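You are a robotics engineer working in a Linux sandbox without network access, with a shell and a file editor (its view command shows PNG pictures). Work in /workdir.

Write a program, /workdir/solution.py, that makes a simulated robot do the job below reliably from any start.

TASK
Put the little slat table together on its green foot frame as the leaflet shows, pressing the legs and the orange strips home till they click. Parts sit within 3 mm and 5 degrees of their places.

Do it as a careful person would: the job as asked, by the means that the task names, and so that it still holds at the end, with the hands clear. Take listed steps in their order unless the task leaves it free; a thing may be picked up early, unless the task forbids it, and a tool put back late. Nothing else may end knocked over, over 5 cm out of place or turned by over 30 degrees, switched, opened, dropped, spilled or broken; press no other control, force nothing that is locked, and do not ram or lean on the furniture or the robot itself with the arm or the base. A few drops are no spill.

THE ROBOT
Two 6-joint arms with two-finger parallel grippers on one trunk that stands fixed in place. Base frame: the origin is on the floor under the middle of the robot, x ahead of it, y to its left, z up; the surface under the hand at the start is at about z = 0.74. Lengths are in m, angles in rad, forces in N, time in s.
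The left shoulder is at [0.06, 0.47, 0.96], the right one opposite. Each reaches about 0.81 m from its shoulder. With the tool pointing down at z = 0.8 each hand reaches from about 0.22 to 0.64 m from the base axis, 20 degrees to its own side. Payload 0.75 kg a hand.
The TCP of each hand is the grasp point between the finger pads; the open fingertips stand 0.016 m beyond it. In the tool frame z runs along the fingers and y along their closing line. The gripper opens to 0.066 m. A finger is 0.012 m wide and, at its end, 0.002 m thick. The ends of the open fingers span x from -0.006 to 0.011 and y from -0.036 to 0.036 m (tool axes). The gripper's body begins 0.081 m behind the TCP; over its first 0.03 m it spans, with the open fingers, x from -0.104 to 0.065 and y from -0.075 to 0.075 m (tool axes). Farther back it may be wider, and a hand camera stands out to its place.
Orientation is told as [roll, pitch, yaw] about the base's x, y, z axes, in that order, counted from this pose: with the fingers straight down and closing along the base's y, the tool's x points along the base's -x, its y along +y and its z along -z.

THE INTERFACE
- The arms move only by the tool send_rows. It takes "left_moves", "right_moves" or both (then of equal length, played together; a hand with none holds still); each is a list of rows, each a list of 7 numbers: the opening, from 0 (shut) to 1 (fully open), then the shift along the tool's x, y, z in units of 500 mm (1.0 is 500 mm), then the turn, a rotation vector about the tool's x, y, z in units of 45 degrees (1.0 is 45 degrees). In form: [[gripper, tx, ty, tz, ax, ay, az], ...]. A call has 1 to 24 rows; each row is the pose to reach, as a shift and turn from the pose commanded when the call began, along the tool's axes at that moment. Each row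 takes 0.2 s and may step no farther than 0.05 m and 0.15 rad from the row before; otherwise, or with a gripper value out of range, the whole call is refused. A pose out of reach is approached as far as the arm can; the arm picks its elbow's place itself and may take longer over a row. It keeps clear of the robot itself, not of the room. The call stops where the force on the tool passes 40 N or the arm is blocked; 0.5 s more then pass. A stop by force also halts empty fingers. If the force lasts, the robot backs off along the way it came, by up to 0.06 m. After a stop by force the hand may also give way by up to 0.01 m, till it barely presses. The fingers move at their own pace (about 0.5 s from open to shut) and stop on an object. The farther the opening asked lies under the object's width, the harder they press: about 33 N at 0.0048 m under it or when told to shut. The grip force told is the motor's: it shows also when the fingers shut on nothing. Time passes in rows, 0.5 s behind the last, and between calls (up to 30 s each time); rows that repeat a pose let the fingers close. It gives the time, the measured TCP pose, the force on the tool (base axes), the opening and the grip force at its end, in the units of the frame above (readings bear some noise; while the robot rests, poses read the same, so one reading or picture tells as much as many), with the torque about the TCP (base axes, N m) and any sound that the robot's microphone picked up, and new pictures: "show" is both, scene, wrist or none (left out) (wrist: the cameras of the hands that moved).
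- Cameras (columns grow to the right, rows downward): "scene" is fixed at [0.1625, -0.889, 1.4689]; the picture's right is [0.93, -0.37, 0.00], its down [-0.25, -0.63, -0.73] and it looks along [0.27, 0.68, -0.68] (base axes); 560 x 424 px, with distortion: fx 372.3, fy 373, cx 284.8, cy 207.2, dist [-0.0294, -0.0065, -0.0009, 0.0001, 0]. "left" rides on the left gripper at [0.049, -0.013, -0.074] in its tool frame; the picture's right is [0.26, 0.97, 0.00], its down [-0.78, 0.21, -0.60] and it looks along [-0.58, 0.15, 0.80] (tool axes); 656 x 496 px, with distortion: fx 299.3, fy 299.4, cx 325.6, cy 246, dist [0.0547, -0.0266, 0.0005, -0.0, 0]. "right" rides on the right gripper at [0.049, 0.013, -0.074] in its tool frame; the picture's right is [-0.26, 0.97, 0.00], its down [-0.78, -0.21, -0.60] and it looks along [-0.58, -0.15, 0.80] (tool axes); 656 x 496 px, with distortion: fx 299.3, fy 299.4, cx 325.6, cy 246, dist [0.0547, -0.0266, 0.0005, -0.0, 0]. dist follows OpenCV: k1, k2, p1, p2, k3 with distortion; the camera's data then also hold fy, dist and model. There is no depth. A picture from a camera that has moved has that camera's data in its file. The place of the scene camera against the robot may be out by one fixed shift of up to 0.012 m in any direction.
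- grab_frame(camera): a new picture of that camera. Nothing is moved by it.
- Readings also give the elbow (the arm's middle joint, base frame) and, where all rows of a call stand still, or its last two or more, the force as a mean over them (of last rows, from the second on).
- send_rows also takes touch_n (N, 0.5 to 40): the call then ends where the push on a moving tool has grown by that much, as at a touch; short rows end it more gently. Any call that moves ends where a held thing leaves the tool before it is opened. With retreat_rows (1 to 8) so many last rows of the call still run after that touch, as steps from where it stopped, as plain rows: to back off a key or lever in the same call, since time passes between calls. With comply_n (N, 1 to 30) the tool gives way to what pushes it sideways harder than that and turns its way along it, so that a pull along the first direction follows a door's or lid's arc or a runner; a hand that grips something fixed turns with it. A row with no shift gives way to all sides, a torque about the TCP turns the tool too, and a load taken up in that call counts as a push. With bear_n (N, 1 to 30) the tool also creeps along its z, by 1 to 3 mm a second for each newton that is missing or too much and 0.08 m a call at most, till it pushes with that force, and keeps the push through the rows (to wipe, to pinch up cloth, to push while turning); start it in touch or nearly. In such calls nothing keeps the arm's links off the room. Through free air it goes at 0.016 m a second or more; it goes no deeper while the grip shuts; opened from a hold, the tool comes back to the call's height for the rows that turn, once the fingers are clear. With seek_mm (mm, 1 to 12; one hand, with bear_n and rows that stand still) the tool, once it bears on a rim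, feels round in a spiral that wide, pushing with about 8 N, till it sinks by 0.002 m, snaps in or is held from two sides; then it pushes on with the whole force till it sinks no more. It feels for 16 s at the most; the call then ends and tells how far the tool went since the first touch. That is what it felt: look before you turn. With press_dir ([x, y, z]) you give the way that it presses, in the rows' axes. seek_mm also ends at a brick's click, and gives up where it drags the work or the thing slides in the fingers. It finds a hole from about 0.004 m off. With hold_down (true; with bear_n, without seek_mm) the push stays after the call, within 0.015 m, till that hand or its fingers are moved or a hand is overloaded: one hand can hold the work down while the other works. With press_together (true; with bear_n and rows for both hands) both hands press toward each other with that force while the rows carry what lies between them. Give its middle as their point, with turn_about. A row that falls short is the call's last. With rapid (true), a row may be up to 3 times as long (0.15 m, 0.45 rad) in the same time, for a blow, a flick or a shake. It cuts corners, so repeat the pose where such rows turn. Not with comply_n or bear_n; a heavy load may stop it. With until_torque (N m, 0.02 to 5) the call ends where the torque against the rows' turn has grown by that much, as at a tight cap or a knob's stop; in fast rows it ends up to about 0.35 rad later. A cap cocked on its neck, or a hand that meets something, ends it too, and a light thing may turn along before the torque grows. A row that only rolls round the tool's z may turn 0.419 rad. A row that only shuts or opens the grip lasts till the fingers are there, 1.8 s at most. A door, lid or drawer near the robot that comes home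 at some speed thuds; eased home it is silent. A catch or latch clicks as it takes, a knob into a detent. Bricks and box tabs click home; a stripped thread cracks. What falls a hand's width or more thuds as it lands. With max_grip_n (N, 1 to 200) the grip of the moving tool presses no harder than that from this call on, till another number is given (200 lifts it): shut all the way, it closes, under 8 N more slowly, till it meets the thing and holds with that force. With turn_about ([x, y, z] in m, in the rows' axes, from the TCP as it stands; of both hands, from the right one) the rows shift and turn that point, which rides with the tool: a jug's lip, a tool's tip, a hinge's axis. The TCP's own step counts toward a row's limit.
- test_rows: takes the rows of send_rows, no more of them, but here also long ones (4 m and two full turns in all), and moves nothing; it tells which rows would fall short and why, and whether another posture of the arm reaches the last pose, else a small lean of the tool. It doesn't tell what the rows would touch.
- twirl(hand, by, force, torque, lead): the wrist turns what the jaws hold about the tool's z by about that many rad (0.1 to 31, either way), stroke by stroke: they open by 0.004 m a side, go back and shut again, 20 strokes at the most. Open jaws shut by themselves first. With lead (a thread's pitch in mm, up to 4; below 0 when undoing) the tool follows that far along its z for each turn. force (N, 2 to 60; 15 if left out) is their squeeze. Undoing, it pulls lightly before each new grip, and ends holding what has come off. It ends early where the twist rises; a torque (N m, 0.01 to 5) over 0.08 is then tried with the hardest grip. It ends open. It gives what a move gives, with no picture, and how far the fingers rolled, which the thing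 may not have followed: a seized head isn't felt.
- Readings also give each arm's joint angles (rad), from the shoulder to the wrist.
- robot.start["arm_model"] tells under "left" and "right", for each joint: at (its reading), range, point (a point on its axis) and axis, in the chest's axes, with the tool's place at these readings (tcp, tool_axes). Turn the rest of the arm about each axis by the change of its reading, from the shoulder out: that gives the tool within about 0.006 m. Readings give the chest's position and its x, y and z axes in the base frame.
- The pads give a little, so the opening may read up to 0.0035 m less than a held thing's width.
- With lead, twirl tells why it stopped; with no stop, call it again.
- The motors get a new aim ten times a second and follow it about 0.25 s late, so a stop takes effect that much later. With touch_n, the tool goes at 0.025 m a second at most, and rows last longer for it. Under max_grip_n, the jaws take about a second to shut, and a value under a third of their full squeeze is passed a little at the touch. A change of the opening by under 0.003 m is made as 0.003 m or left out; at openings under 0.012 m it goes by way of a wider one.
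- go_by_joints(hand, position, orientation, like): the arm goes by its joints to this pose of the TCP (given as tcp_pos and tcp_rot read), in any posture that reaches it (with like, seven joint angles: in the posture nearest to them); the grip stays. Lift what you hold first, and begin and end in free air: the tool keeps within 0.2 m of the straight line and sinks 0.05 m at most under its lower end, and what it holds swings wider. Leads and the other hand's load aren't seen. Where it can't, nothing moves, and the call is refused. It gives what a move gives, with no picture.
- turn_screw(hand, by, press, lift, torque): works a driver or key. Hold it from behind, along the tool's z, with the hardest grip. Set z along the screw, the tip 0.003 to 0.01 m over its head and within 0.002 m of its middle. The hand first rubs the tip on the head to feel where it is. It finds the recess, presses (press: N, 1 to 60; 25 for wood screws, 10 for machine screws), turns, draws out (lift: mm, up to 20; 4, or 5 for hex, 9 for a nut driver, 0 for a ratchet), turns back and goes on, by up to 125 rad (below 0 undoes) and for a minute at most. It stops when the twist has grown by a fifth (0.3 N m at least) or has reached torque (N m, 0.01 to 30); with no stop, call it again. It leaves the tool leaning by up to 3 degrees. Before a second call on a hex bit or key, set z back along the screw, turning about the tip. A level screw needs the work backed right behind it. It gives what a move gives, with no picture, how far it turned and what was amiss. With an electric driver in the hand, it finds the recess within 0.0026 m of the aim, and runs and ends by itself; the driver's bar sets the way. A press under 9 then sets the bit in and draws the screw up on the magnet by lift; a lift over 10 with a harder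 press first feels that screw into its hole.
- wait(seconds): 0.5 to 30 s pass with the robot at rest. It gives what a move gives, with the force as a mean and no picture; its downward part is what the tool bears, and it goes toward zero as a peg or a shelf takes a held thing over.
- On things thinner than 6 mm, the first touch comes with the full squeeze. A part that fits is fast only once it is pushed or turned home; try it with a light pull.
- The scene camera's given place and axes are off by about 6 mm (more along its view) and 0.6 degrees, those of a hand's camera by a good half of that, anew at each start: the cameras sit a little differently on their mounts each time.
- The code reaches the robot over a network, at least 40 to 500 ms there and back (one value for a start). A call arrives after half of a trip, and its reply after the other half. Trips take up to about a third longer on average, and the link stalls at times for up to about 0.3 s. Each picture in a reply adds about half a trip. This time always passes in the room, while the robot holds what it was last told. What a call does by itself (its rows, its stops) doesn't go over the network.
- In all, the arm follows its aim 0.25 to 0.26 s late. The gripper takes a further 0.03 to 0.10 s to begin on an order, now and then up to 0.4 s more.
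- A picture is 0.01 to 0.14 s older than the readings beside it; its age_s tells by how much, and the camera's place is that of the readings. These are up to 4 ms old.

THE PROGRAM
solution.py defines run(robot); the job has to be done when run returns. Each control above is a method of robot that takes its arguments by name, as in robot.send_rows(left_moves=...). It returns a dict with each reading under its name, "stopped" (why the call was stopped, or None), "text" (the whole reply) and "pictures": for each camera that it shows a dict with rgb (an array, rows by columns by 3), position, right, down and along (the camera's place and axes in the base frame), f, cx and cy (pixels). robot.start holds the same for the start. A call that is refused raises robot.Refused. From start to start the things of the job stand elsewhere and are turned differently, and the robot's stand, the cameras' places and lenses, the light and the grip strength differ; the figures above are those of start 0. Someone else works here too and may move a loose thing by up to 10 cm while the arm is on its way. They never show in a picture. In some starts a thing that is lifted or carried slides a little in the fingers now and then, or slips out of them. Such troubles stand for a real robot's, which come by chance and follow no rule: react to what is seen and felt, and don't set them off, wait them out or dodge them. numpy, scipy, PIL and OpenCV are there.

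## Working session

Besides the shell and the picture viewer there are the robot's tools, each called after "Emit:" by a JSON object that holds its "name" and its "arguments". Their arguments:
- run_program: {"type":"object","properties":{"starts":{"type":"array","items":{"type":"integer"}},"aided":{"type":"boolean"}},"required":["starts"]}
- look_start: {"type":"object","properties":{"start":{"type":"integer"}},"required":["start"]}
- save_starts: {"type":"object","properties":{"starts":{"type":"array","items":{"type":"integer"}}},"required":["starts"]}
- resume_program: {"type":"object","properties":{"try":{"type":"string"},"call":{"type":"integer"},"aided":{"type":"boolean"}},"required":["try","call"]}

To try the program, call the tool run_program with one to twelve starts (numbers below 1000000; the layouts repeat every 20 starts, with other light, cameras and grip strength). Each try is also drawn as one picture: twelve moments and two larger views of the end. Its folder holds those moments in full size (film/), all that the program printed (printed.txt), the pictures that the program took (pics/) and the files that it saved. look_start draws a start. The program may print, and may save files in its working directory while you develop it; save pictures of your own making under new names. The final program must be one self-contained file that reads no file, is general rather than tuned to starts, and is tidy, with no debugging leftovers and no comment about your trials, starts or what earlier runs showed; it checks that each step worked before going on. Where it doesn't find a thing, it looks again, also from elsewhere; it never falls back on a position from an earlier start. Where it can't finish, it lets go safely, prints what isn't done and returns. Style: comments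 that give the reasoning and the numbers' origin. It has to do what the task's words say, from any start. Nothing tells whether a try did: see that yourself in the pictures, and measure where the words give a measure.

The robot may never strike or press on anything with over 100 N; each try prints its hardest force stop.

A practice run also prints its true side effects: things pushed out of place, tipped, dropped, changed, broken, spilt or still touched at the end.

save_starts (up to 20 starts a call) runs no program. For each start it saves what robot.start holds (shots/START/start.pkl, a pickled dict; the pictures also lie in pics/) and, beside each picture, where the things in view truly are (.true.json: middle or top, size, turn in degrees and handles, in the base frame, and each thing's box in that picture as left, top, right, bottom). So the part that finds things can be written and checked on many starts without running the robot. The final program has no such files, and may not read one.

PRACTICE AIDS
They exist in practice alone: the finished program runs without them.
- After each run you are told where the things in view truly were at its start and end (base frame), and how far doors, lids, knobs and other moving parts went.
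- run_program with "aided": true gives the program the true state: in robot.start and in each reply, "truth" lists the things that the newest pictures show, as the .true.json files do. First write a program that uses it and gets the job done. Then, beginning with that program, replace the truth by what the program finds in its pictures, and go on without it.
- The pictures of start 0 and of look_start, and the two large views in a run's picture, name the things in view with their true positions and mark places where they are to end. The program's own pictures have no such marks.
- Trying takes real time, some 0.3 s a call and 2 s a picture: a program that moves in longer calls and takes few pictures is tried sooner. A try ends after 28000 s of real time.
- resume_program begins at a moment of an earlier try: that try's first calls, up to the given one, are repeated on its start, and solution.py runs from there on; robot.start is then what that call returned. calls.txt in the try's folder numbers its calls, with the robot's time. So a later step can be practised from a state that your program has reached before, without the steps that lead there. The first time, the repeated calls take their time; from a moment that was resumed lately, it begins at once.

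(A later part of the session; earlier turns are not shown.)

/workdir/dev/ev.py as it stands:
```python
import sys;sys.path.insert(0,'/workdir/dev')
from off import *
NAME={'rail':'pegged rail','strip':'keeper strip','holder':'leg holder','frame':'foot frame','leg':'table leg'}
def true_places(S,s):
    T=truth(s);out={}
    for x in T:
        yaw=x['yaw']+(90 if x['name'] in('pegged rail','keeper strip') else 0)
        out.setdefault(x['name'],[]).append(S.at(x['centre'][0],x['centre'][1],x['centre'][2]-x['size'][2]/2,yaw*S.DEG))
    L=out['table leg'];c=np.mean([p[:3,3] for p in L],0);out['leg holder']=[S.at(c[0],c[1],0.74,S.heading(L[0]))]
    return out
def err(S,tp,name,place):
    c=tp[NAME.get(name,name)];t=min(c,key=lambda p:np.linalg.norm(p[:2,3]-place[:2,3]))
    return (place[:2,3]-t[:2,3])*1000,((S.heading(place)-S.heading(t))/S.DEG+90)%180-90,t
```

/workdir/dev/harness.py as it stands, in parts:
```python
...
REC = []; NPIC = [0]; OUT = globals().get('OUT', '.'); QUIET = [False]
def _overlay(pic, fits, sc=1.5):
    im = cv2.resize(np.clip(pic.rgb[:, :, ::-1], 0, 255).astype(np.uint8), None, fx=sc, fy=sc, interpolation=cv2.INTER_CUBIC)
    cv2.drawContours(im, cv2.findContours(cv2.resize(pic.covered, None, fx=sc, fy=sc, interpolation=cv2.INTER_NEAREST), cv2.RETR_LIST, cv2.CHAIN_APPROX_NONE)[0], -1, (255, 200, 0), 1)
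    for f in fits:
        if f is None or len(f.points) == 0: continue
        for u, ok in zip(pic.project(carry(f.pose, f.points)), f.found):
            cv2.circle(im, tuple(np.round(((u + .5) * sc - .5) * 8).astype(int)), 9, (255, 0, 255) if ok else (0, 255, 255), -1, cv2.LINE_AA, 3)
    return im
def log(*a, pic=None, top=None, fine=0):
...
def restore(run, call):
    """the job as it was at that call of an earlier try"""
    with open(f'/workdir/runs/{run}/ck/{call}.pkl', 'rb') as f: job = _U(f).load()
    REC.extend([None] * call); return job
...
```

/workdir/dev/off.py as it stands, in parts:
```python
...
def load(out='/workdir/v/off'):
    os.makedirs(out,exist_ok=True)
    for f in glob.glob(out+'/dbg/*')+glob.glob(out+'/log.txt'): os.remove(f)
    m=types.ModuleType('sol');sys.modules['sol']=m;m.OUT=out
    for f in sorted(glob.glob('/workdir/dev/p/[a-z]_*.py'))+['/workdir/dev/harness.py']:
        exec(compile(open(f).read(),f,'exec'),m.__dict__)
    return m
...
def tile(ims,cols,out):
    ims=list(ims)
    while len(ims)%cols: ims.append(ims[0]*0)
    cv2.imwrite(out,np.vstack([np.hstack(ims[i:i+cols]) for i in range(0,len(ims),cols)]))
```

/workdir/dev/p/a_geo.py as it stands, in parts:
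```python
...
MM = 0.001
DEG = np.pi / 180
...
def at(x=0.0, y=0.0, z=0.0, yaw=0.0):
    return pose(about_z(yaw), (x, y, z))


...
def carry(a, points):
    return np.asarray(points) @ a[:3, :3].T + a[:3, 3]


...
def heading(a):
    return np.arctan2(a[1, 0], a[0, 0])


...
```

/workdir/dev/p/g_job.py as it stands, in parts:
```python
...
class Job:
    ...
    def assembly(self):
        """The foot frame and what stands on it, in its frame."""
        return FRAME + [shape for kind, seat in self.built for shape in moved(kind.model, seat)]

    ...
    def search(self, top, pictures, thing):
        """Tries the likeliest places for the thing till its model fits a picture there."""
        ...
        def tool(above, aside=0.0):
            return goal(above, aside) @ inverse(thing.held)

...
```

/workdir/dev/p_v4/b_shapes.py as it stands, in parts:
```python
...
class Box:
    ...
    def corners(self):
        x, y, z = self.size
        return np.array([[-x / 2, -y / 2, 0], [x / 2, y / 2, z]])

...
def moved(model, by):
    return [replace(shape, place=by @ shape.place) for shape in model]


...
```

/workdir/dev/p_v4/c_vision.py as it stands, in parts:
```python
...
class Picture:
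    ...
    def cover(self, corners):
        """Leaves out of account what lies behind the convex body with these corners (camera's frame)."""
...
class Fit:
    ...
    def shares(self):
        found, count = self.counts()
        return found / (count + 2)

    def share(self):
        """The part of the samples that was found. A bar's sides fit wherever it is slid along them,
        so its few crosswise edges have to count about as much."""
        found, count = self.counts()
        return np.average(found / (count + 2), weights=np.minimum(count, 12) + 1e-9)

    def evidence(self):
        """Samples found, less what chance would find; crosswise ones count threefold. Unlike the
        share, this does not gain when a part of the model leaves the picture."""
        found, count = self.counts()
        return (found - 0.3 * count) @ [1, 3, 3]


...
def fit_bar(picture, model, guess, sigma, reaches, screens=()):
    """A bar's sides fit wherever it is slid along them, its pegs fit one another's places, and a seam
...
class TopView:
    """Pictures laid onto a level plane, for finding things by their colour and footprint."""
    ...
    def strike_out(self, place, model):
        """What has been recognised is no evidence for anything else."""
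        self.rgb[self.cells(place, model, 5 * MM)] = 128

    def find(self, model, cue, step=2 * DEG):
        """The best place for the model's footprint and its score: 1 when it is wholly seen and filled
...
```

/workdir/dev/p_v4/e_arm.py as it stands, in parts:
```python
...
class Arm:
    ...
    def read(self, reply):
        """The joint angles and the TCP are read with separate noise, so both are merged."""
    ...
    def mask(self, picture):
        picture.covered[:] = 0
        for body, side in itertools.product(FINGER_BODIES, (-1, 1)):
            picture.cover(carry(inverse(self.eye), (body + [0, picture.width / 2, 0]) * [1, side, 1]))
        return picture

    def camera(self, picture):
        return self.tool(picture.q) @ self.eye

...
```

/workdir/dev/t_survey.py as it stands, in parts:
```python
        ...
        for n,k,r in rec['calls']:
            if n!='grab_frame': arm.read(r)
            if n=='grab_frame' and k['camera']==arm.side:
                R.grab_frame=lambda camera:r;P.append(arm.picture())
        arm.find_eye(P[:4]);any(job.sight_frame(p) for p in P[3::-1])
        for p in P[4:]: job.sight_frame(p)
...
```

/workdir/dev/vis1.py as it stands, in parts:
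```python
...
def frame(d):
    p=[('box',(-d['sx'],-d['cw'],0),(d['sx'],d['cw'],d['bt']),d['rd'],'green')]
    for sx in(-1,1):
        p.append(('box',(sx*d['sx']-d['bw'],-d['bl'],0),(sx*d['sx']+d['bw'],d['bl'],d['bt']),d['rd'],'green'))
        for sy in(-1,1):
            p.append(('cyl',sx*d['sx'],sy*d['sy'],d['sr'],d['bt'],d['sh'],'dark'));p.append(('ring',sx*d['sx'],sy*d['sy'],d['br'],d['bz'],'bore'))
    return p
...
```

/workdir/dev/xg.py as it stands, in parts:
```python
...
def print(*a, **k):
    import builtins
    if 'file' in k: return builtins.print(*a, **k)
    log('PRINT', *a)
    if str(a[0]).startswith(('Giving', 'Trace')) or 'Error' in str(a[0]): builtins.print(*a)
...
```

Emit:
{"name": "run_program", "arguments": {"starts": [829,823,825,832,835,836]}}

```text
start 829: the program ran to its end; ended at 436 s after 281 calls; force stops 0; side effects: none; picture: runs/036_start829/film.png
truly, at the start (base frame, m): foot frame middle [0.376, 0.03, 0.757], turned -114.0 degrees; pegged rail middle [0.291, -0.159, 0.754], turned -85.0 degrees; pegged rail middle [0.293, -0.26, 0.754], turned -90.0 degrees; dark slat middle [0.324, 0.408, 0.756], turned -1.0 degrees; pale slat middle [0.325, 0.458, 0.756], turned -1.0 degrees; pale slat middle [0.323, 0.358, 0.756], turned -1.0 degrees; pale slat middle [0.322, 0.308, 0.756], turned -1.0 degrees; pale slat middle [0.321, 0.208, 0.756], turned -1.0 degrees; dark slat middle [0.322, 0.258, 0.756], turned -1.0 degrees; table leg middle [0.476, -0.16, 0.797], turned -91.0 degrees; table leg middle [0.475, -0.21, 0.797], turned -91.0 degrees; table leg middle [0.474, -0.26, 0.797], turned -91.0 degrees; table leg middle [0.474, -0.31, 0.797], turned -91.0 degrees; keeper strip middle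 [0.291, -0.217, 0.746], turned -94.0 degrees; keeper strip middle [0.377, -0.42, 0.746], turned -107.0 degrees; leg holder middle [0.475, -0.235, 0.753], turned -91.0 degrees
truly, at the end (base frame, m): foot frame middle [0.378, 0.012, 0.757], turned -30.0 degrees; pegged rail middle [0.46, -0.036, 0.856], turned 151.0 degrees; pegged rail middle [0.432, -0.259, 0.777], turned -90.0 degrees; dark slat middle [0.324, 0.408, 0.756], turned -1.0 degrees; pale slat middle [0.325, 0.458, 0.756], turned -1.0 degrees; pale slat middle [0.323, 0.358, 0.756], turned -1.0 degrees; pale slat middle [0.322, 0.308, 0.756], turned -1.0 degrees; pale slat middle [0.321, 0.208, 0.756], turned -1.0 degrees; dark slat middle [0.322, 0.258, 0.756], turned -1.0 degrees; table leg middle [0.494, 0.024, 0.803], turned -32.0 degrees; table leg middle [0.329, 0.118, 0.803], turned -15.0 degrees; table leg middle [0.262, -0.001, 0.803], turned -52.0 degrees; table leg middle [0.427, -0.094, 0.803], turned -89.0 degrees; keeper strip middle [0.291, -0.217, 0.746], turned -94.0 degrees; keeper strip middle [0.377, -0.42, 0.746], turned -107.0 degrees; slat rest middle [0.323, 0.333, 0.746], turned -91.0 degrees
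Giving up: the rail is nowhere to be seen. Not fitted: 1 x rail, 2 x dark slat, 4 x pale slat, 2 x strip.

start 823: the program ran to its end; ended at 937 s after 665 calls; force stops 0; side effects: none; picture: runs/036_start823/film.png
truly, at the start (base frame, m): foot frame middle [0.454, 0.027, 0.757], turned 174.0 degrees; pegged rail middle [0.285, -0.188, 0.754], turned -81.0 degrees; pegged rail middle [0.333, -0.308, 0.754], turned -91.0 degrees; dark slat middle [0.396, 0.396, 0.756], turned -19.0 degrees; pale slat middle [0.412, 0.443, 0.756], turned -19.0 degrees; pale slat middle [0.38, 0.349, 0.756], turned -19.0 degrees; pale slat middle [0.364, 0.301, 0.756], turned -19.0 degrees; pale slat middle [0.332, 0.206, 0.756], turned -19.0 degrees; dark slat middle [0.348, 0.254, 0.756], turned -19.0 degrees; table leg middle [0.512, -0.155, 0.797], turned -97.0 degrees; table leg middle [0.505, -0.204, 0.797], turned -97.0 degrees; table leg middle [0.499, -0.254, 0.797], turned -97.0 degrees; table leg middle [0.493, -0.304, 0.797], turned -97.0 degrees; keeper strip middle [0.301, -0.265, 0.746], turned -91.0 degrees; keeper strip middle [0.318, -0.391, 0.746], turned -115.0 degrees; slat rest middle [0.372, 0.325, 0.746], turned -109.0 degrees
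truly, at the end (base frame, m): foot frame middle [0.365, -0.003, 0.757], turned 150.0 degrees; pegged rail middle [0.282, 0.043, 0.856], turned -30.0 degrees; pegged rail middle [0.447, -0.051, 0.856], turned -30.0 degrees; dark slat middle [0.322, -0.078, 0.861], turned -30.0 degrees; pale slat middle [0.339, -0.049, 0.861], turned -30.0 degrees; pale slat middle [0.357, -0.019, 0.861], turned -30.0 degrees; pale slat middle [0.374, 0.01, 0.861], turned -30.0 degrees; pale slat middle [0.39, 0.04, 0.861], turned -30.0 degrees; dark slat middle [0.407, 0.07, 0.861], turned -30.0 degrees; table leg middle [0.316, 0.103, 0.803], turned -89.0 degrees; table leg middle [0.481, 0.009, 0.803], turned -104.0 degrees; keeper strip middle [0.282, 0.043, 0.871], turned -30.0 degrees; keeper strip middle [0.447, -0.051, 0.871], turned -30.0 degrees; slat rest middle [0.372, 0.325, 0.746], turned -109.0 degrees; leg holder middle [0.501, -0.23, 0.753], turned -97.0 degrees

start 825: the program ran to its end; ended at 427 s after 229 calls; force stops 0; side effects: ct rail1 is still touched; picture: runs/036_start825/film.png
truly, at the start (base frame, m): foot frame middle [0.325, -0.043, 0.757], turned 1.0 degrees; pegged rail middle [0.278, -0.187, 0.754], turned -99.0 degrees; pegged rail middle [0.31, -0.354, 0.754], turned -88.0 degrees; dark slat middle [0.406, 0.377, 0.756], turned 1.0 degrees; pale slat middle [0.406, 0.427, 0.756], turned 1.0 degrees; pale slat middle [0.407, 0.327, 0.756], turned 1.0 degrees; pale slat middle [0.408, 0.277, 0.756], turned 1.0 degrees; pale slat middle [0.409, 0.177, 0.756], turned 1.0 degrees; dark slat middle [0.408, 0.227, 0.756], turned 1.0 degrees; table leg middle [0.496, -0.215, 0.797], turned -88.0 degrees; table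 leg middle [0.497, -0.265, 0.797], turned -88.0 degrees; table leg middle [0.499, -0.315, 0.797], turned -88.0 degrees; table leg middle [0.5, -0.365, 0.797], turned -88.0 degrees; keeper strip middle [0.305, -0.275, 0.746], turned -96.0 degrees; keeper strip middle [0.367, -0.495, 0.746], turned -75.0 degrees; leg holder middle [0.498, -0.29, 0.753], turned -88.0 degrees
truly, at the end (base frame, m): foot frame middle [0.344, -0.003, 0.757], turned -30.0 degrees; pegged rail middle [0.278, -0.187, 0.754], turned -99.0 degrees; pegged rail middle [0.263, -0.33, 0.801], turned -79.0 degrees; dark slat middle [0.406, 0.377, 0.756], turned 1.0 degrees; pale slat middle [0.406, 0.427, 0.756], turned 1.0 degrees; pale slat middle [0.407, 0.327, 0.756], turned 1.0 degrees; pale slat middle [0.408, 0.277, 0.756], turned 1.0 degrees; pale slat middle [0.409, 0.177, 0.756], turned 1.0 degrees; dark slat middle [0.408, 0.227, 0.756], turned 1.0 degrees; table leg middle [0.461, 0.008, 0.803], turned -45.0 degrees; table leg middle [0.228, -0.014, 0.803], turned -30.0 degrees; table leg middle [0.392, -0.109, 0.803], turned -89.0 degrees; table leg middle [0.296, 0.104, 0.803], turned -59.0 degrees; keeper strip middle [0.305, -0.275, 0.746], turned -96.0 degrees; keeper strip middle [0.367, -0.495, 0.746], turned -75.0 degrees; slat rest middle [0.407, 0.302, 0.746], turned -89.0 degrees
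Giving up: the rail is nowhere to be seen. Not fitted: 2 x rail, 2 x dark slat, 4 x pale slat, 2 x strip.

start 832: the program ran to its end; ended at 752 s after 574 calls; force stops 0; side effects: none; picture: runs/036_start832/film.png
truly, at the start (base frame, m): foot frame middle [0.492, 0.028, 0.757], turned -63.0 degrees; pegged rail middle [0.358, -0.154, 0.754], turned -90.0 degrees; pegged rail middle [0.371, -0.259, 0.754], turned -87.0 degrees; dark slat middle [0.401, 0.417, 0.756], turned -7.0 degrees; pale slat middle [0.407, 0.467, 0.756], turned -7.0 degrees; pale slat middle [0.394, 0.367, 0.756], turned -7.0 degrees; pale slat middle [0.388, 0.318, 0.756], turned -7.0 degrees; pale slat middle [0.376, 0.219, 0.756], turned -7.0 degrees; dark slat middle [0.382, 0.268, 0.756], turned -7.0 degrees; table leg middle [0.559, -0.2, 0.797], turned -97.0 degrees; table leg middle [0.553, -0.25, 0.797], turned -97.0 degrees; table leg middle [0.547, -0.299, 0.797], turned -97.0 degrees; table leg middle [0.541, -0.349, 0.797], turned -97.0 degrees; keeper strip middle [0.335, -0.199, 0.746], turned -88.0 degrees; keeper strip middle [0.428, -0.406, 0.746], turned -20.0 degrees; leg holder middle [0.55, -0.274, 0.753], turned -97.0 degrees
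truly, at the end (base frame, m): foot frame middle [0.402, 0.018, 0.757], turned -31.0 degrees; pegged rail middle [0.32, 0.066, 0.856], turned -31.0 degrees; pegged rail middle [0.484, -0.03, 0.856], turned -31.0 degrees; dark slat middle [0.359, -0.055, 0.861], turned -30.0 degrees; pale slat middle [0.376, -0.025, 0.861], turned -30.0 degrees; pale slat middle [0.411, 0.033, 0.861], turned -30.0 degrees; pale slat middle [0.394, 0.003, 0.861], turned -30.0 degrees; pale slat middle [0.428, 0.061, 0.861], turned -30.0 degrees; dark slat middle [0.446, 0.09, 0.861], turned -30.0 degrees; table leg middle [0.518, 0.028, 0.803], turned -45.0 degrees; table leg middle [0.355, 0.125, 0.803], turned -16.0 degrees; keeper strip middle [0.32, 0.066, 0.871], turned -30.0 degrees; keeper strip middle [0.484, -0.03, 0.871], turned -31.0 degrees; slat rest middle [0.391, 0.343, 0.746], turned -97.0 degrees; leg holder middle [0.548, -0.275, 0.753], turned -97.0 degrees

start 835: the program ran to its end; ended at 912 s after 503 calls; force stops 0; side effects: ct slat0 is still touched; picture: runs/036_start835/film.png
truly, at the start (base frame, m): foot frame middle [0.456, -0.009, 0.757], turned -177.0 degrees; pegged rail middle [0.245, -0.082, 0.754], turned 37.0 degrees; pegged rail middle [0.557, -0.321, 0.754], turned -3.0 degrees; dark slat middle [0.341, 0.371, 0.756], turned 13.0 degrees; pale slat middle [0.33, 0.42, 0.756], turned 13.0 degrees; pale slat middle [0.352, 0.322, 0.756], turned 13.0 degrees; pale slat middle [0.363, 0.273, 0.756], turned 13.0 degrees; pale slat middle [0.385, 0.176, 0.756], turned 13.0 degrees; dark slat middle [0.374, 0.225, 0.756], turned 13.0 degrees; table leg middle [0.488, -0.181, 0.797], turned -88.0 degrees; table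 leg middle [0.489, -0.231, 0.797], turned -88.0 degrees; table leg middle [0.49, -0.281, 0.797], turned -88.0 degrees; table leg middle [0.492, -0.331, 0.797], turned -88.0 degrees; keeper strip middle [0.323, -0.221, 0.746], turned -83.0 degrees; keeper strip middle [0.281, -0.384, 0.746], turned -113.0 degrees; leg holder middle [0.49, -0.256, 0.753], turned -88.0 degrees
truly, at the end (base frame, m): foot frame middle [0.431, -0.002, 0.757], turned 130.0 degrees; pegged rail middle [0.37, 0.071, 0.856], turned -50.0 degrees; pegged rail middle [0.492, -0.075, 0.856], turned -50.0 degrees; dark slat middle [0.256, 0.348, 0.797], turned 3.0 degrees; pale slat middle [0.33, 0.42, 0.756], turned 13.0 degrees; pale slat middle [0.352, 0.322, 0.756], turned 13.0 degrees; pale slat middle [0.363, 0.273, 0.756], turned 13.0 degrees; pale slat middle [0.385, 0.176, 0.756], turned 13.0 degrees; dark slat middle [0.365, -0.056, 0.861], turned -50.0 degrees; table leg middle [0.421, 0.114, 0.803], turned -19.0 degrees; table leg middle [0.544, -0.03, 0.803], turned -37.0 degrees; table leg middle [0.44, -0.118, 0.803], turned -85.0 degrees; table leg middle [0.317, 0.026, 0.803], turned -63.0 degrees; keeper strip middle [0.314, -0.227, 0.746], turned -83.0 degrees; keeper strip middle [0.281, -0.384, 0.746], turned -113.0 degrees; slat rest middle [0.357, 0.298, 0.746], turned -77.0 degrees
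Giving up: the left arm stopped: out of reach. Not fitted: 1 x dark slat, 4 x pale slat, 2 x strip.

start 836: the program ran to its end; ended at 555 s after 381 calls; force stops 0; side effects: ct slat5 is still touched; picture: runs/036_start836/film.png
truly, at the start (base frame, m): foot frame middle [0.303, -0.068, 0.757], turned 180.0 degrees; pegged rail middle [0.374, -0.213, 0.754], turned -90.0 degrees; pegged rail middle [0.337, -0.318, 0.754], turned -97.0 degrees; dark slat middle [0.365, 0.321, 0.756], turned -11.0 degrees; pale slat middle [0.375, 0.37, 0.756], turned -11.0 degrees; pale slat middle [0.356, 0.272, 0.756], turned -11.0 degrees; pale slat middle [0.346, 0.223, 0.756], turned -11.0 degrees; pale slat middle [0.328, 0.125, 0.756], turned -11.0 degrees; dark slat middle [0.337, 0.174, 0.756], turned -11.0 degrees; table leg middle [0.529, -0.129, 0.797], turned -87.0 degrees; table leg middle [0.532, -0.179, 0.797], turned -87.0 degrees; table leg middle [0.535, -0.229, 0.797], turned -87.0 degrees; table leg middle [0.537, -0.278, 0.797], turned -87.0 degrees; keeper strip middle [0.315, -0.265, 0.746], turned -91.0 degrees; keeper strip middle [0.401, -0.468, 0.746], turned -65.0 degrees; slat rest middle [0.351, 0.247, 0.746], turned -101.0 degrees
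truly, at the end (base frame, m): foot frame middle [0.337, -0.065, 0.757], turned -71.0 degrees; pegged rail middle [0.306, 0.025, 0.856], turned -71.0 degrees; pegged rail middle [0.367, -0.154, 0.856], turned -71.0 degrees; dark slat middle [0.416, -0.036, 0.861], turned -71.0 degrees; pale slat middle [0.374, 0.37, 0.756], turned -11.0 degrees; pale slat middle [0.356, 0.272, 0.756], turned -11.0 degrees; pale slat middle [0.346, 0.223, 0.756], turned -11.0 degrees; pale slat middle [0.328, 0.125, 0.756], turned -11.0 degrees; dark slat middle [0.214, 0.198, 0.811], turned -10.0 degrees; table leg middle [0.303, -0.176, 0.803], turned -85.0 degrees; table leg middle [0.432, -0.132, 0.803], turned -101.0 degrees; table leg middle [0.241, 0.003, 0.803], turned -41.0 degrees; table leg middle [0.37, 0.047, 0.803], turned -58.0 degrees; keeper strip middle [0.315, -0.265, 0.746], turned -91.0 degrees; keeper strip middle [0.401, -0.468, 0.746], turned -65.0 degrees; slat rest middle [0.351, 0.247, 0.746], turned -101.0 degrees
Giving up: the dark slat is nowhere to be seen. Not fitted: 1 x dark slat, 4 x pale slat, 2 x strip.
```

```bash
cd /workdir; for s in 829 823 825 832 835 836; do echo == $s; grep -E "DROP|PRINT|again|STOPPED" runs/036_start$s/log.txt | grep -v emulated | cut -c1-150; done; python - <<'E'
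import cv2,numpy as np
ims=[cv2.imread(f'/workdir/runs/036_start{s}/film.png')[600:1000,56:584] for s in (829,825,835,836)]
cv2.imwrite('/workdir/v/t.png',np.vstack([np.hstack(ims[:2]),np.hstack(ims[2:])]))
E
```

```text
== 829
#257 === DROP 3 True 
#280 PRINT Giving up: the rail is nowhere to be seen. Not fitted: 1 x rail, 2 x dark slat, 4 x pale slat, 2 x strip. 
    self.find_again(arm, thing)
  File "solution.py", line 1408, in find_again
== 823
#217 === DROP 2 True 
#227 again rail  [308.4 -305.2 741.2 21.1 5.6 -13.9] [053]
#263 === DROP 7 True 
#273 again rail  [310.4 -124.2 740.1 -19.6 -9.7 395.4] [070]
#311 === DROP 5 False 
#320 again dark slat  [401.5 397.2 752.2 2.5 3.0 -316.0] [087]
#329 === DROP 2 False 
#338 again dark slat  [351.0 257.7 752.2 -0.1 1.0 -307.3] [093]
#438 === DROP 2 False 
#447 again pale slat  [385.6 348.7 753.1 15.5 2.2 -319.5] [132]
#546 === DROP 7 True 
#556 again strip  [362.2 -349.5 742.9 -23.3 8.9 -375.8] [173]
#615 === DROP 5 False 
#624 again strip  [307.3 -261.3 741.6 -4.2 0.5 -3124.8] [190]
== 825
#206 === DROP 7 True 
#228 PRINT Giving up: the rail is nowhere to be seen. Not fitted: 2 x rail, 2 x dark slat, 4 x pale slat, 2 x strip. 
    self.find_again(arm, thing)
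  File "solution.py", line 1408, in find_again
== 832
#206 === DROP 7 True 
#222 again rail  [414.9 -100.5 751.9 -28.0 -101.3 -140.1] [053]
#236 === DROP 4 False 
#245 again rail  [370.7 -253.8 740.6 3.7 1.7 36.8] [059]
#318 === DROP 2 False 
#327 again dark slat  [397.8 423.6 750.5 -0.4 11.4 -109.2] [087]
#411 === DROP 5 False 
#420 again pale slat  [385.8 320.9 757.2 5.0 5.1 -97.4] [126]
== 835
#237 === DROP 4 True 
#247 again rail (side) [409.8 -144.4 741.3 -8.5 -30.3 2108.3] [047]
#286 PRINT Passing a rail on: the rail is not where it was. 
#366 === DROP 4 True 
#376 again rail  [556.7 -456.1 740.3 -6.0 1.8 1525.5] [079]
#417 === DROP 2 False 
#426 again dark slat  [384.8 222.0 753.5 -18.4 11.6 218.7] [096]
#469 === DROP 5 True 
#483 again dark slat (side) [238.9 355.8 748.6 -17.5 0.9 57.0] [117]
#486 PRINT Setting a dark slat right: the dark slat is not where it was. 
#500 PRINT Giving up: the left arm stopped: out of reach. Not fitted: 1 x dark slat, 4 x pale slat, 2 x strip. 
    self.find_again(arm, thing)
  File "solution.py", line 1394, in find_again
== 836
#273 === DROP 4 False 
#282 again rail  [339.7 -314.9 741.3 -0.9 3.1 -109.3] [068]
#358 === DROP 4 True 
#380 PRINT Giving up: the dark slat is nowhere to be seen. Not fitted: 1 x dark slat, 4 x pale slat, 2 x strip. 
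    self.find_again(arm, thing)
  File "solution.py", line 1408, in find_again
```

View /workdir/v/t.png

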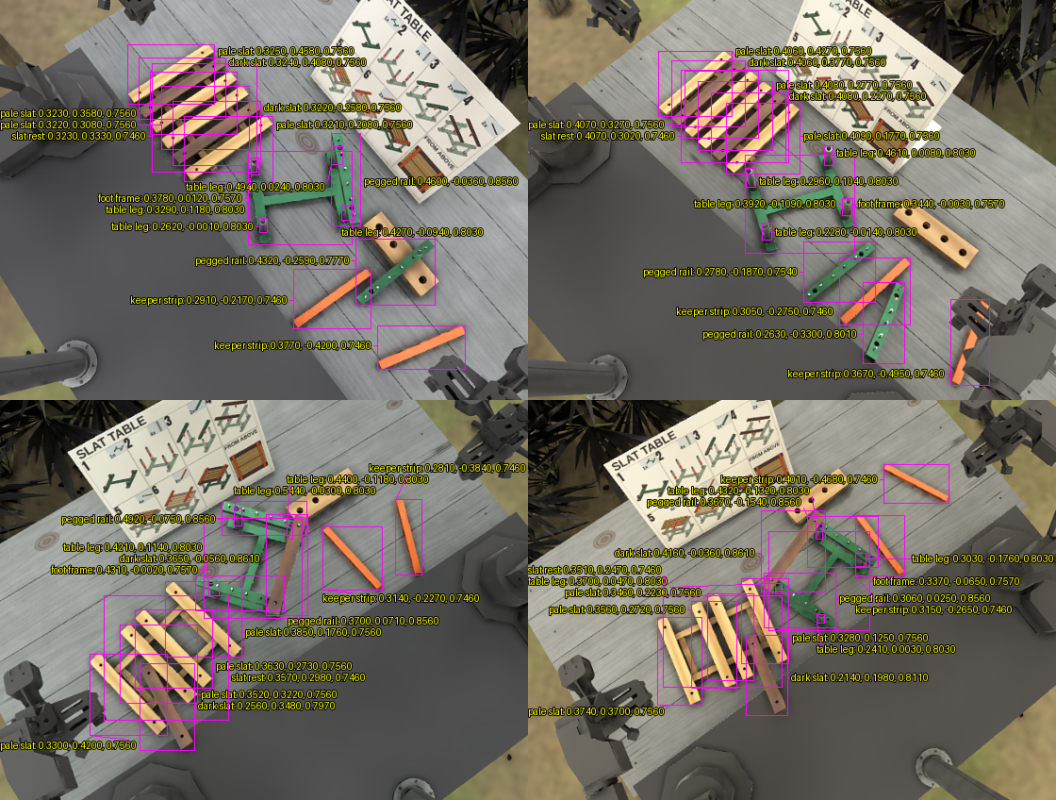

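```bash
cd /workdir; for d in runs/02[0-9]_start* runs/03[0-2]_start*; do [ -f $d/log.txt ] && grep -A40 "STOPPED.*left the tool" $d/log.txt | grep -E "STOPPED|again" | cut -c1-95 | sed "s/^/$(basename $d) /" | sed 's/(.* hand): the held.*//' ; done | head -60; sed -n 228,290p dev/p/c_vision.py; grep -B3 -A12 "#500" runs/036_start835/log.txt | cut -c1-250 | head -30
```

```text
020_start305 #298 STOPPED stopped in row 4 
020_start305 #304 again dark slat [408.3 377.1 752.3 2.6 6.3 10.0] [076]
020_start309 #361 STOPPED stopped in row 6 
020_start309 #367 again pale slat [306.1 296.9 754.2 -23.9 5.5 40.9] [099]
020_start316 #48 STOPPED stopped in row 1 
020_start316 #54 again rail [371.1 -210.0 739.9 2.9 -3.5 -4.0] [006]
020_start316 #82 STOPPED stopped in row 10 
020_start316 #88 again foot frame [333.1 -63.3 738.6 10.6 1.5 1919.7] [015]
020_start316 #97 STOPPED stopped in row 4 
020_start316 #103 again foot frame [329.7 -68.7 738.3 15.1 -4.0 1920.2] [020]
022_start309 #408 STOPPED stopped in row 1 
022_start309 #414 again pale slat [327.5 453.5 752.8 2.4 4.6 -24.1] [112]
022_start317 #198 STOPPED stopped in row 4 
022_start317 #205 again rail [291.4 -204.0 740.6 -7.7 -4.2 2945.5] [046]
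022_start320 #225 STOPPED stopped in row 4 
022_start320 #231 again rail [447.6 -519.4 740.4 -3.8 -4.0 265.2] [055]
022_start320 #279 STOPPED stopped in row 1 
022_start320 #285 again rail [385.3 -306.9 741.1 0.2 -11.8 2800.8] [071]
024_start412 #336 STOPPED stopped in row 4 
024_start412 #342 again pale slat [384.7 324.2 753.3 20.1 4.1 3029.5] [101]
024_start412 #358 STOPPED stopped in row 5 
024_start412     self.find_again(arm, thing)
024_start412   File "solution.py", line 1306, in find_again
024_start416 #48 STOPPED stopped in row 4 
024_start416 #54 again rail [367.3 -193.6 740.7 -3.0 -4.8 2974.5] [006]
027_start307 #179 STOPPED stopped in row 6 
028_start307 #273 STOPPED stopped in row 5 
028_start307 #279 again strip (side) [623.4 -430.7 740.1 6.4 -14.9 -1098.4] [060]
028_start307 #360 STOPPED stopped in row 1 


class TopView:
    """Pictures laid onto a level plane, for finding things by their colour and footprint."""
    CELL = 3 * MM

    def __init__(self, pictures, x_range, y_range, z):
        self.xs, self.ys = np.arange(*x_range, self.CELL), np.arange(*y_range, self.CELL)
        grid = np.stack(np.meshgrid(self.xs, self.ys, [z], indexing="ij"), -1)[:, :, 0]
        self.rgb = np.zeros(grid.shape, np.float32)
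        sharpest = np.zeros(grid.shape[:2])
        for picture in pictures:
            camera = picture.arm.camera(picture)
            seen = carry(inverse(camera), grid)
            sharpness = picture.shows(seen) * (camera[2, 3] - z) / np.linalg.norm(seen, axis=-1) ** 3
            better = sharpness > sharpest
            colours = picture.colours(picture.project(seen))
            # What burns out to white has lost its colour. Of the kit, only pale wood is that bright.
            colours[(colours > picture.white)[..., :2].all(-1)] = PALE_WOOD
            self.rgb[better] = colours[better]
            sharpest = np.maximum(sharpest, sharpness)
        self.known = (sharpest > 0).astype(np.float32)

    def cells(self, place, model, margin):
        grid = np.stack(np.meshgrid(self.xs, self.ys, [0.0], indexing="ij"), -1)
        return clearance(grid, footprint(moved(model, place))) < margin

    def strike_out(self, place, model):
        """What has been recognised is no evidence for anything else."""
        self.rgb[self.cells(place, model, 5 * MM)] = 128

    def find(self, model, cue, step=2 * DEG):
        """The best place for the model's footprint and its score: 1 when it is wholly seen and filled
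        with the colour, and a 9 mm band along its sides and across its ends is free of it."""
        colour = cue(self.rgb) * self.known
        steps = np.arange(-54, 55) * self.CELL
        grid = np.stack(np.meshgrid(steps, steps, [0.0], indexing="ij"), -1)

        def mean_over(values, cells):
            return cv2.filter2D(values, -1, (cells / cells.sum()).astype(np.float32), borderType=cv2.BORDER_CONSTANT)

        best = (-np.inf, None)
        for yaw in np.arange(0, np.pi, step):
            local = carry(at(yaw=-yaw), grid)
            away, length = clearance(local, footprint(model)), np.abs(local[:, :, 0, 0])
            inside, band = away < -0.5 * MM, (away > 3 * MM) & (away < 12 * MM)
            ends = band & (length > length[inside].max() + 4 * MM) & (np.abs(local[:, :, 0, 1]) < 9 * MM)
            score = mean_over(2 * colour - self.known, inside) - mean_over(colour, band) - mean_over(colour, ends)
            i, j = np.unravel_index(score.argmax(), score.shape)
            if score[i, j] > best[0]:
                best = (float(score[i, j]), at(self.xs[i], self.ys[j], 0, yaw))
        return best


def footprint(model):
    """The model's boxes, drawn out far up and down."""
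    return [Box(at(z=-2 - box.place[2, 3]) @ levelled(box.place), (*box.size[:2], 4.0))
            for box in model if isinstance(box, Box)]


#497 search dark slat 0.44 [250.0 342.0] 2 0 
#499 top [127]
#499 top [128]
#500 PRINT Giving up: the left arm stopped: out of reach. Not fitted: 1 x dark slat, 4 x pale slat, 2 x strip. 
#500 GAVE UP y", line 1583, in put_back
    self.find_again(arm, thing)
    ~~~~~~~~~~~~~~~^^^^^^^^^^^^
  File "solution.py", line 1394, in find_again
    pictures += self.view(arm, point) or self.view(self.other(arm), point)
                ~~~~~~~~~^^^^^^^^^^^^
  File "solution.py", line 1289, in view
    arm.travel(goal)
    ~~~~~~~~~~^^^^^^
  File "solution.py", line 839, in travel
    self.drive(up + across + down)
    ~~~~~~~~~~^^^^^^^^^^^^^^^^^^^^
  File "solution.py", line 783, in drive
```

```bash
cd /workdir; cat > dev/lean.py <<'E'
"""the searches after the drops of a stress run, offline"""
import sys,time,re;sys.path.insert(0,'/workdir/dev')
from offpics import *
S=load('/workdir/v/off0');np.set_printoptions(precision=1,suppress=True);at=S.at;DEG=S.DEG;MM=S.MM;inv=S.inverse
def drops(run):
    L=open(f'/workdir/runs/{run}/log.txt').read().split('\n');rec=pickle.load(open(f'/workdir/runs/{run}/rec.pkl','rb'))
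    cks=sorted(int(os.path.basename(f)[:-4]) for f in glob.glob(f'/workdir/runs/{run}/ck/*.pkl'))
    for i,l in enumerate(L):
        if '=== DROP' not in l: continue
        call=int(l.split()[0][1:]);S.REC.clear();job=S.restore(run,max(c for c in cks if c<=call));S.REC.append(('grab_frame',0,0))
        look=[x for x in L[:i] if ' look ' in x][-1];name=re.search(r'look (\D+) \d',look).group(1)
        side='left' if 'left_moves' in rec['calls'][call][1] else 'right';arm=getattr(job,side)
        arm.read(rec['calls'][call-2][2]);tcp=arm.tool()[:3,3]
        th=min((t for t in job.things if t.kind.name==name),key=lambda t:abs((inv(t.place)@arm.tool())[1,3])+.2*abs((inv(t.place)@arm.tool())[0,3]))
        end=next((x for x in L[i:] if ' again ' in x or 'GAVE' in x),L[-2]);stop=int(end.split()[0][1:]);pics=[]
        for n,k,r in rec['calls'][call:stop]:
            if n=='grab_frame':
                a=getattr(job,k['camera']);a.read({**rec['calls'][call][2],**r});p=S.Picture(r['pictures'][a.side]);p.arm,p.q,p.width=a,a.q,a.width;pics.append(a.mask(p))
        yield call,job,arm,th,pics,end
E
cat > dev/t_lean.py <<'E'
from lean import *
ims=[]
for run,c in (('036_start829',257),('036_start825',206),('036_start835',469),('036_start836',358)):
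    for call,job,arm,th,pics,end in drops(run):
        if call!=c: continue
        print(run,th.kind.name,len(pics));kind=th.kind
        for k,p in enumerate(pics[:3]):
            top=S.TopView([p],S.WORK_X,S.WORK_Y,kind.level+.012)
            if kind.level==S.TABLE: top.strike_out(at(),job.ground.rest)
            for o in (job.frame,*job.things):
                if o is not th and o.kind is not S.LEGS: top.strike_out(o.place,o.kind.model)
            sc,place=top.find(kind.model,kind.cue);place=at(z=kind.level)@place;cam=p.arm.camera(p);t=time.time()
            f=S.fit_bar(p,kind.model,inv(cam)@place,np.array([.02,.02,.04,.03,.3,.05]),(12,24))
            P=cam@f.pose;print('  ',k,round(sc,2),place[:2,3]*1000,round(S.heading(place)/DEG),'->',P[:3,3]*1000,round(S.heading(P)/DEG),'pitch',round(np.arcsin(P[2,0])/DEG),'roll',round(np.arcsin(P[2,1])/DEG),np.r_[f.share(),f.shares()]*100,round(f.evidence()),'%.1fs'%(time.time()-t))
            ims.append(S._overlay(p,[f],.75))
tile(ims,3,'/workdir/v/t.png')
E
cd dev; python t_lean.py
```

```text
036_start829 rail 7
   0 0.1 [ 208. -345.] 100 -> [ 203.6 -350.8  752.2] 100 pitch -3 roll 0 [33.8 17.6 50.   0. ] 11 0.1s
   1 0.02 [ 226. -102.] 78 -> [ 223.7 -105.7  742.8] 78 pitch 4 roll 0 [30.9 28.6 31.8  0. ] 4 0.1s
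   2 0.38 [ 310. -138.] 130 -> [ 317.9 -130.2  667. ] 132 pitch 15 roll -1 [41.7 53.2 30.2  0. ] 53 0.2s
036_start825 rail 7
   0 0.25 [313. -30.] 118 -> [344.5 -95.2 743.1] 118 pitch 0 roll 0 [33.4 30.5 36.4  0. ] 7 0.2s
   1 0.54 [ 229. -333.] 166 -> [ 237.8 -333.4  790. ] 165 pitch 31 roll 1 [51.  72.4 29.6  0. ] 51 0.2s
   2 0.47 [259. -90.] 120 -> [269.8 -70.4 700.5] 122 pitch 4 roll 0 [32.7 63.2  2.3  0. ] -3 0.2s
036_start835 dark slat 3
   0 0.12 [160. 282.] 46 -> [155.9 287.2 746.3] 44 pitch -6 roll 0 [47.6 35.1 60.   0. ] 22 0.1s
   1 0.24 [244. 303.] 44 -> [240.6 302.6 789. ] 42 pitch -14 roll 0 [43.6 47.1 40.   0. ] 20 0.2s
   2 0.0 [220. 159.] 76 -> [220. 159. 752.] 76 pitch 0 roll 0 [0. 0. 0. 0.] -2 0.1s
036_start836 dark slat 7
   0 0.6 [478. 135.] 150 -> [452.7 132.3 793.2] 151 pitch 3 roll 0 [77.4 64.8 90.   0. ] 70 0.2s
   1 0.6 [577. 111.] 150 -> [554.8 112.7 780.2] 151 pitch 3 roll 0 [73.4 76.4 70.4  0. ] 86 0.2s
   2 0.43 [361. 159.] 152 -> [353.8 149.8 801.1] 151 pitch 4 roll 0 [62.3 67.9 56.7  0. ] 57 0.2s
```

View /workdir/v/t.png

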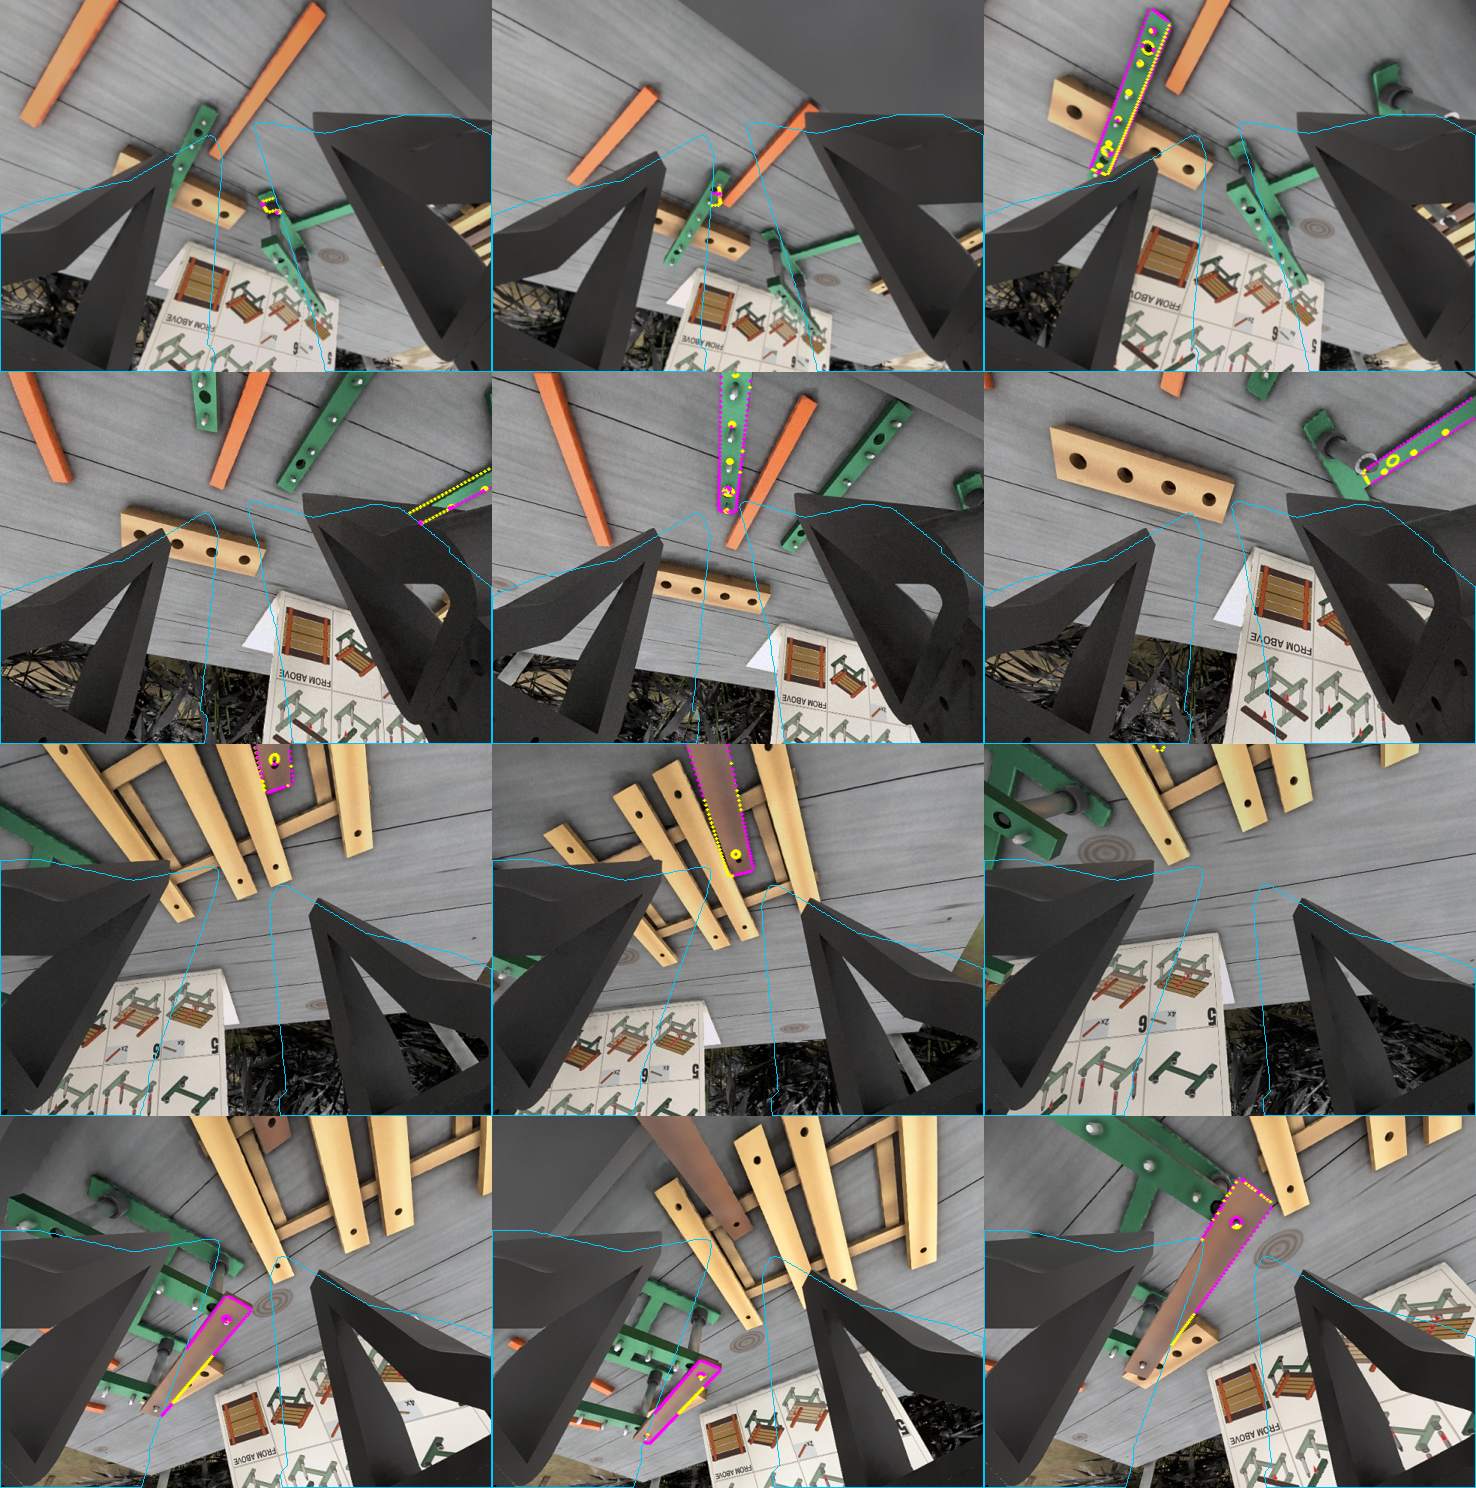

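```bash
cd /workdir/dev; python - <<'E'
s=open('lean.py').read()
s=s.replace("""            if n=='grab_frame':
                a=getattr(job,k['camera']);a.read({**rec['calls'][call][2],**r});""","""            if n!='grab_frame':
                for a in job.arms: a.read(r)
            else:
                a=getattr(job,k['camera']);a.read({**a.reply,**r});""")
open('lean.py','w').write(s)
s=open('t_lean.py').read()
s=s.replace("""            top=S.TopView""","""            for box in S.moved(job.assembly(),job.frame.place):
                if isinstance(box,S.Box): p.cover(S.carry(inv(p.arm.camera(p))@box.place,list(S.itertools.product(*box.corners().T))))
            top=S.TopView""").replace("pics[:3]","[pics[i] for i in (0,1,-2)]")
open('t_lean.py','w').write(s)
E
python t_lean.py
```

```text
036_start829 rail 7
   0 0.38 [ 430. -264.] 178 -> [ 434.5 -263.8  764.7] 180 pitch -15 roll 0 [88.  94.6 81.5  0. ] 158 0.2s
   1 0.06 [ 370. -261.] 4 -> [ 447.1 -262.8  764.3] 2 pitch 3 roll 0 [48.3 71.3 25.3  0. ] 58 0.2s
   2 0.04 [ 379. -261.] 6 -> [ 420.6 -262.7  757.6] 5 pitch 1 roll 1 [51.4 72.7 30.1  0. ] 71 0.2s
036_start825 rail 7
   0 0.18 [ 253. -342.] 18 -> [ 253.3 -341.5  744.1] 17 pitch -9 roll -1 [52.9 62.1 43.8  0. ] 34 0.2s
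   1 0.55 [ 253. -333.] 14 -> [ 249.2 -333.4  793.3] 14 pitch -24 roll 1 [53.5 74.2 32.8  0. ] 62 0.2s
   2 0.25 [ 271. -318.] 6 -> [ 263.  -326.3  774.8] 13 pitch -26 roll 3 [56.3 63.3 49.4  0. ] 119 0.2s
036_start835 dark slat 3
   0 0.12 [253. 351.] 0 -> [250.2 349.5 764.4] 0 pitch -6 roll 0 [50.8 41.7 60.   0. ] 25 0.1s
   1 0.49 [247. 342.] 6 -> [254.4 346.7 801.7] 3 pitch -24 roll -1 [56.8 63.6 50.   0. ] 50 0.2s
   2 0.49 [247. 342.] 6 -> [254.4 346.7 801.7] 3 pitch -24 roll -1 [56.8 63.6 50.   0. ] 50 0.2s
036_start836 dark slat 7
   0 0.08 [187. 189.] 176 -> [187.3 194.8 752.3] 175 pitch 1 roll 0 [41.7 20.8 62.5  0. ] 16 0.1s
   1 0.26 [184. 186.] 0 -> [176.9 201.  805.7] -4 pitch -13 roll 0 [46.3 42.6 50.   0. ] 27 0.2s
   2 0.15 [142.  66.] 90 -> [141.3  64.3 755.6] 90 pitch 2 roll 0 [12.5  0.  25.   0. ] -11 0.1s
```

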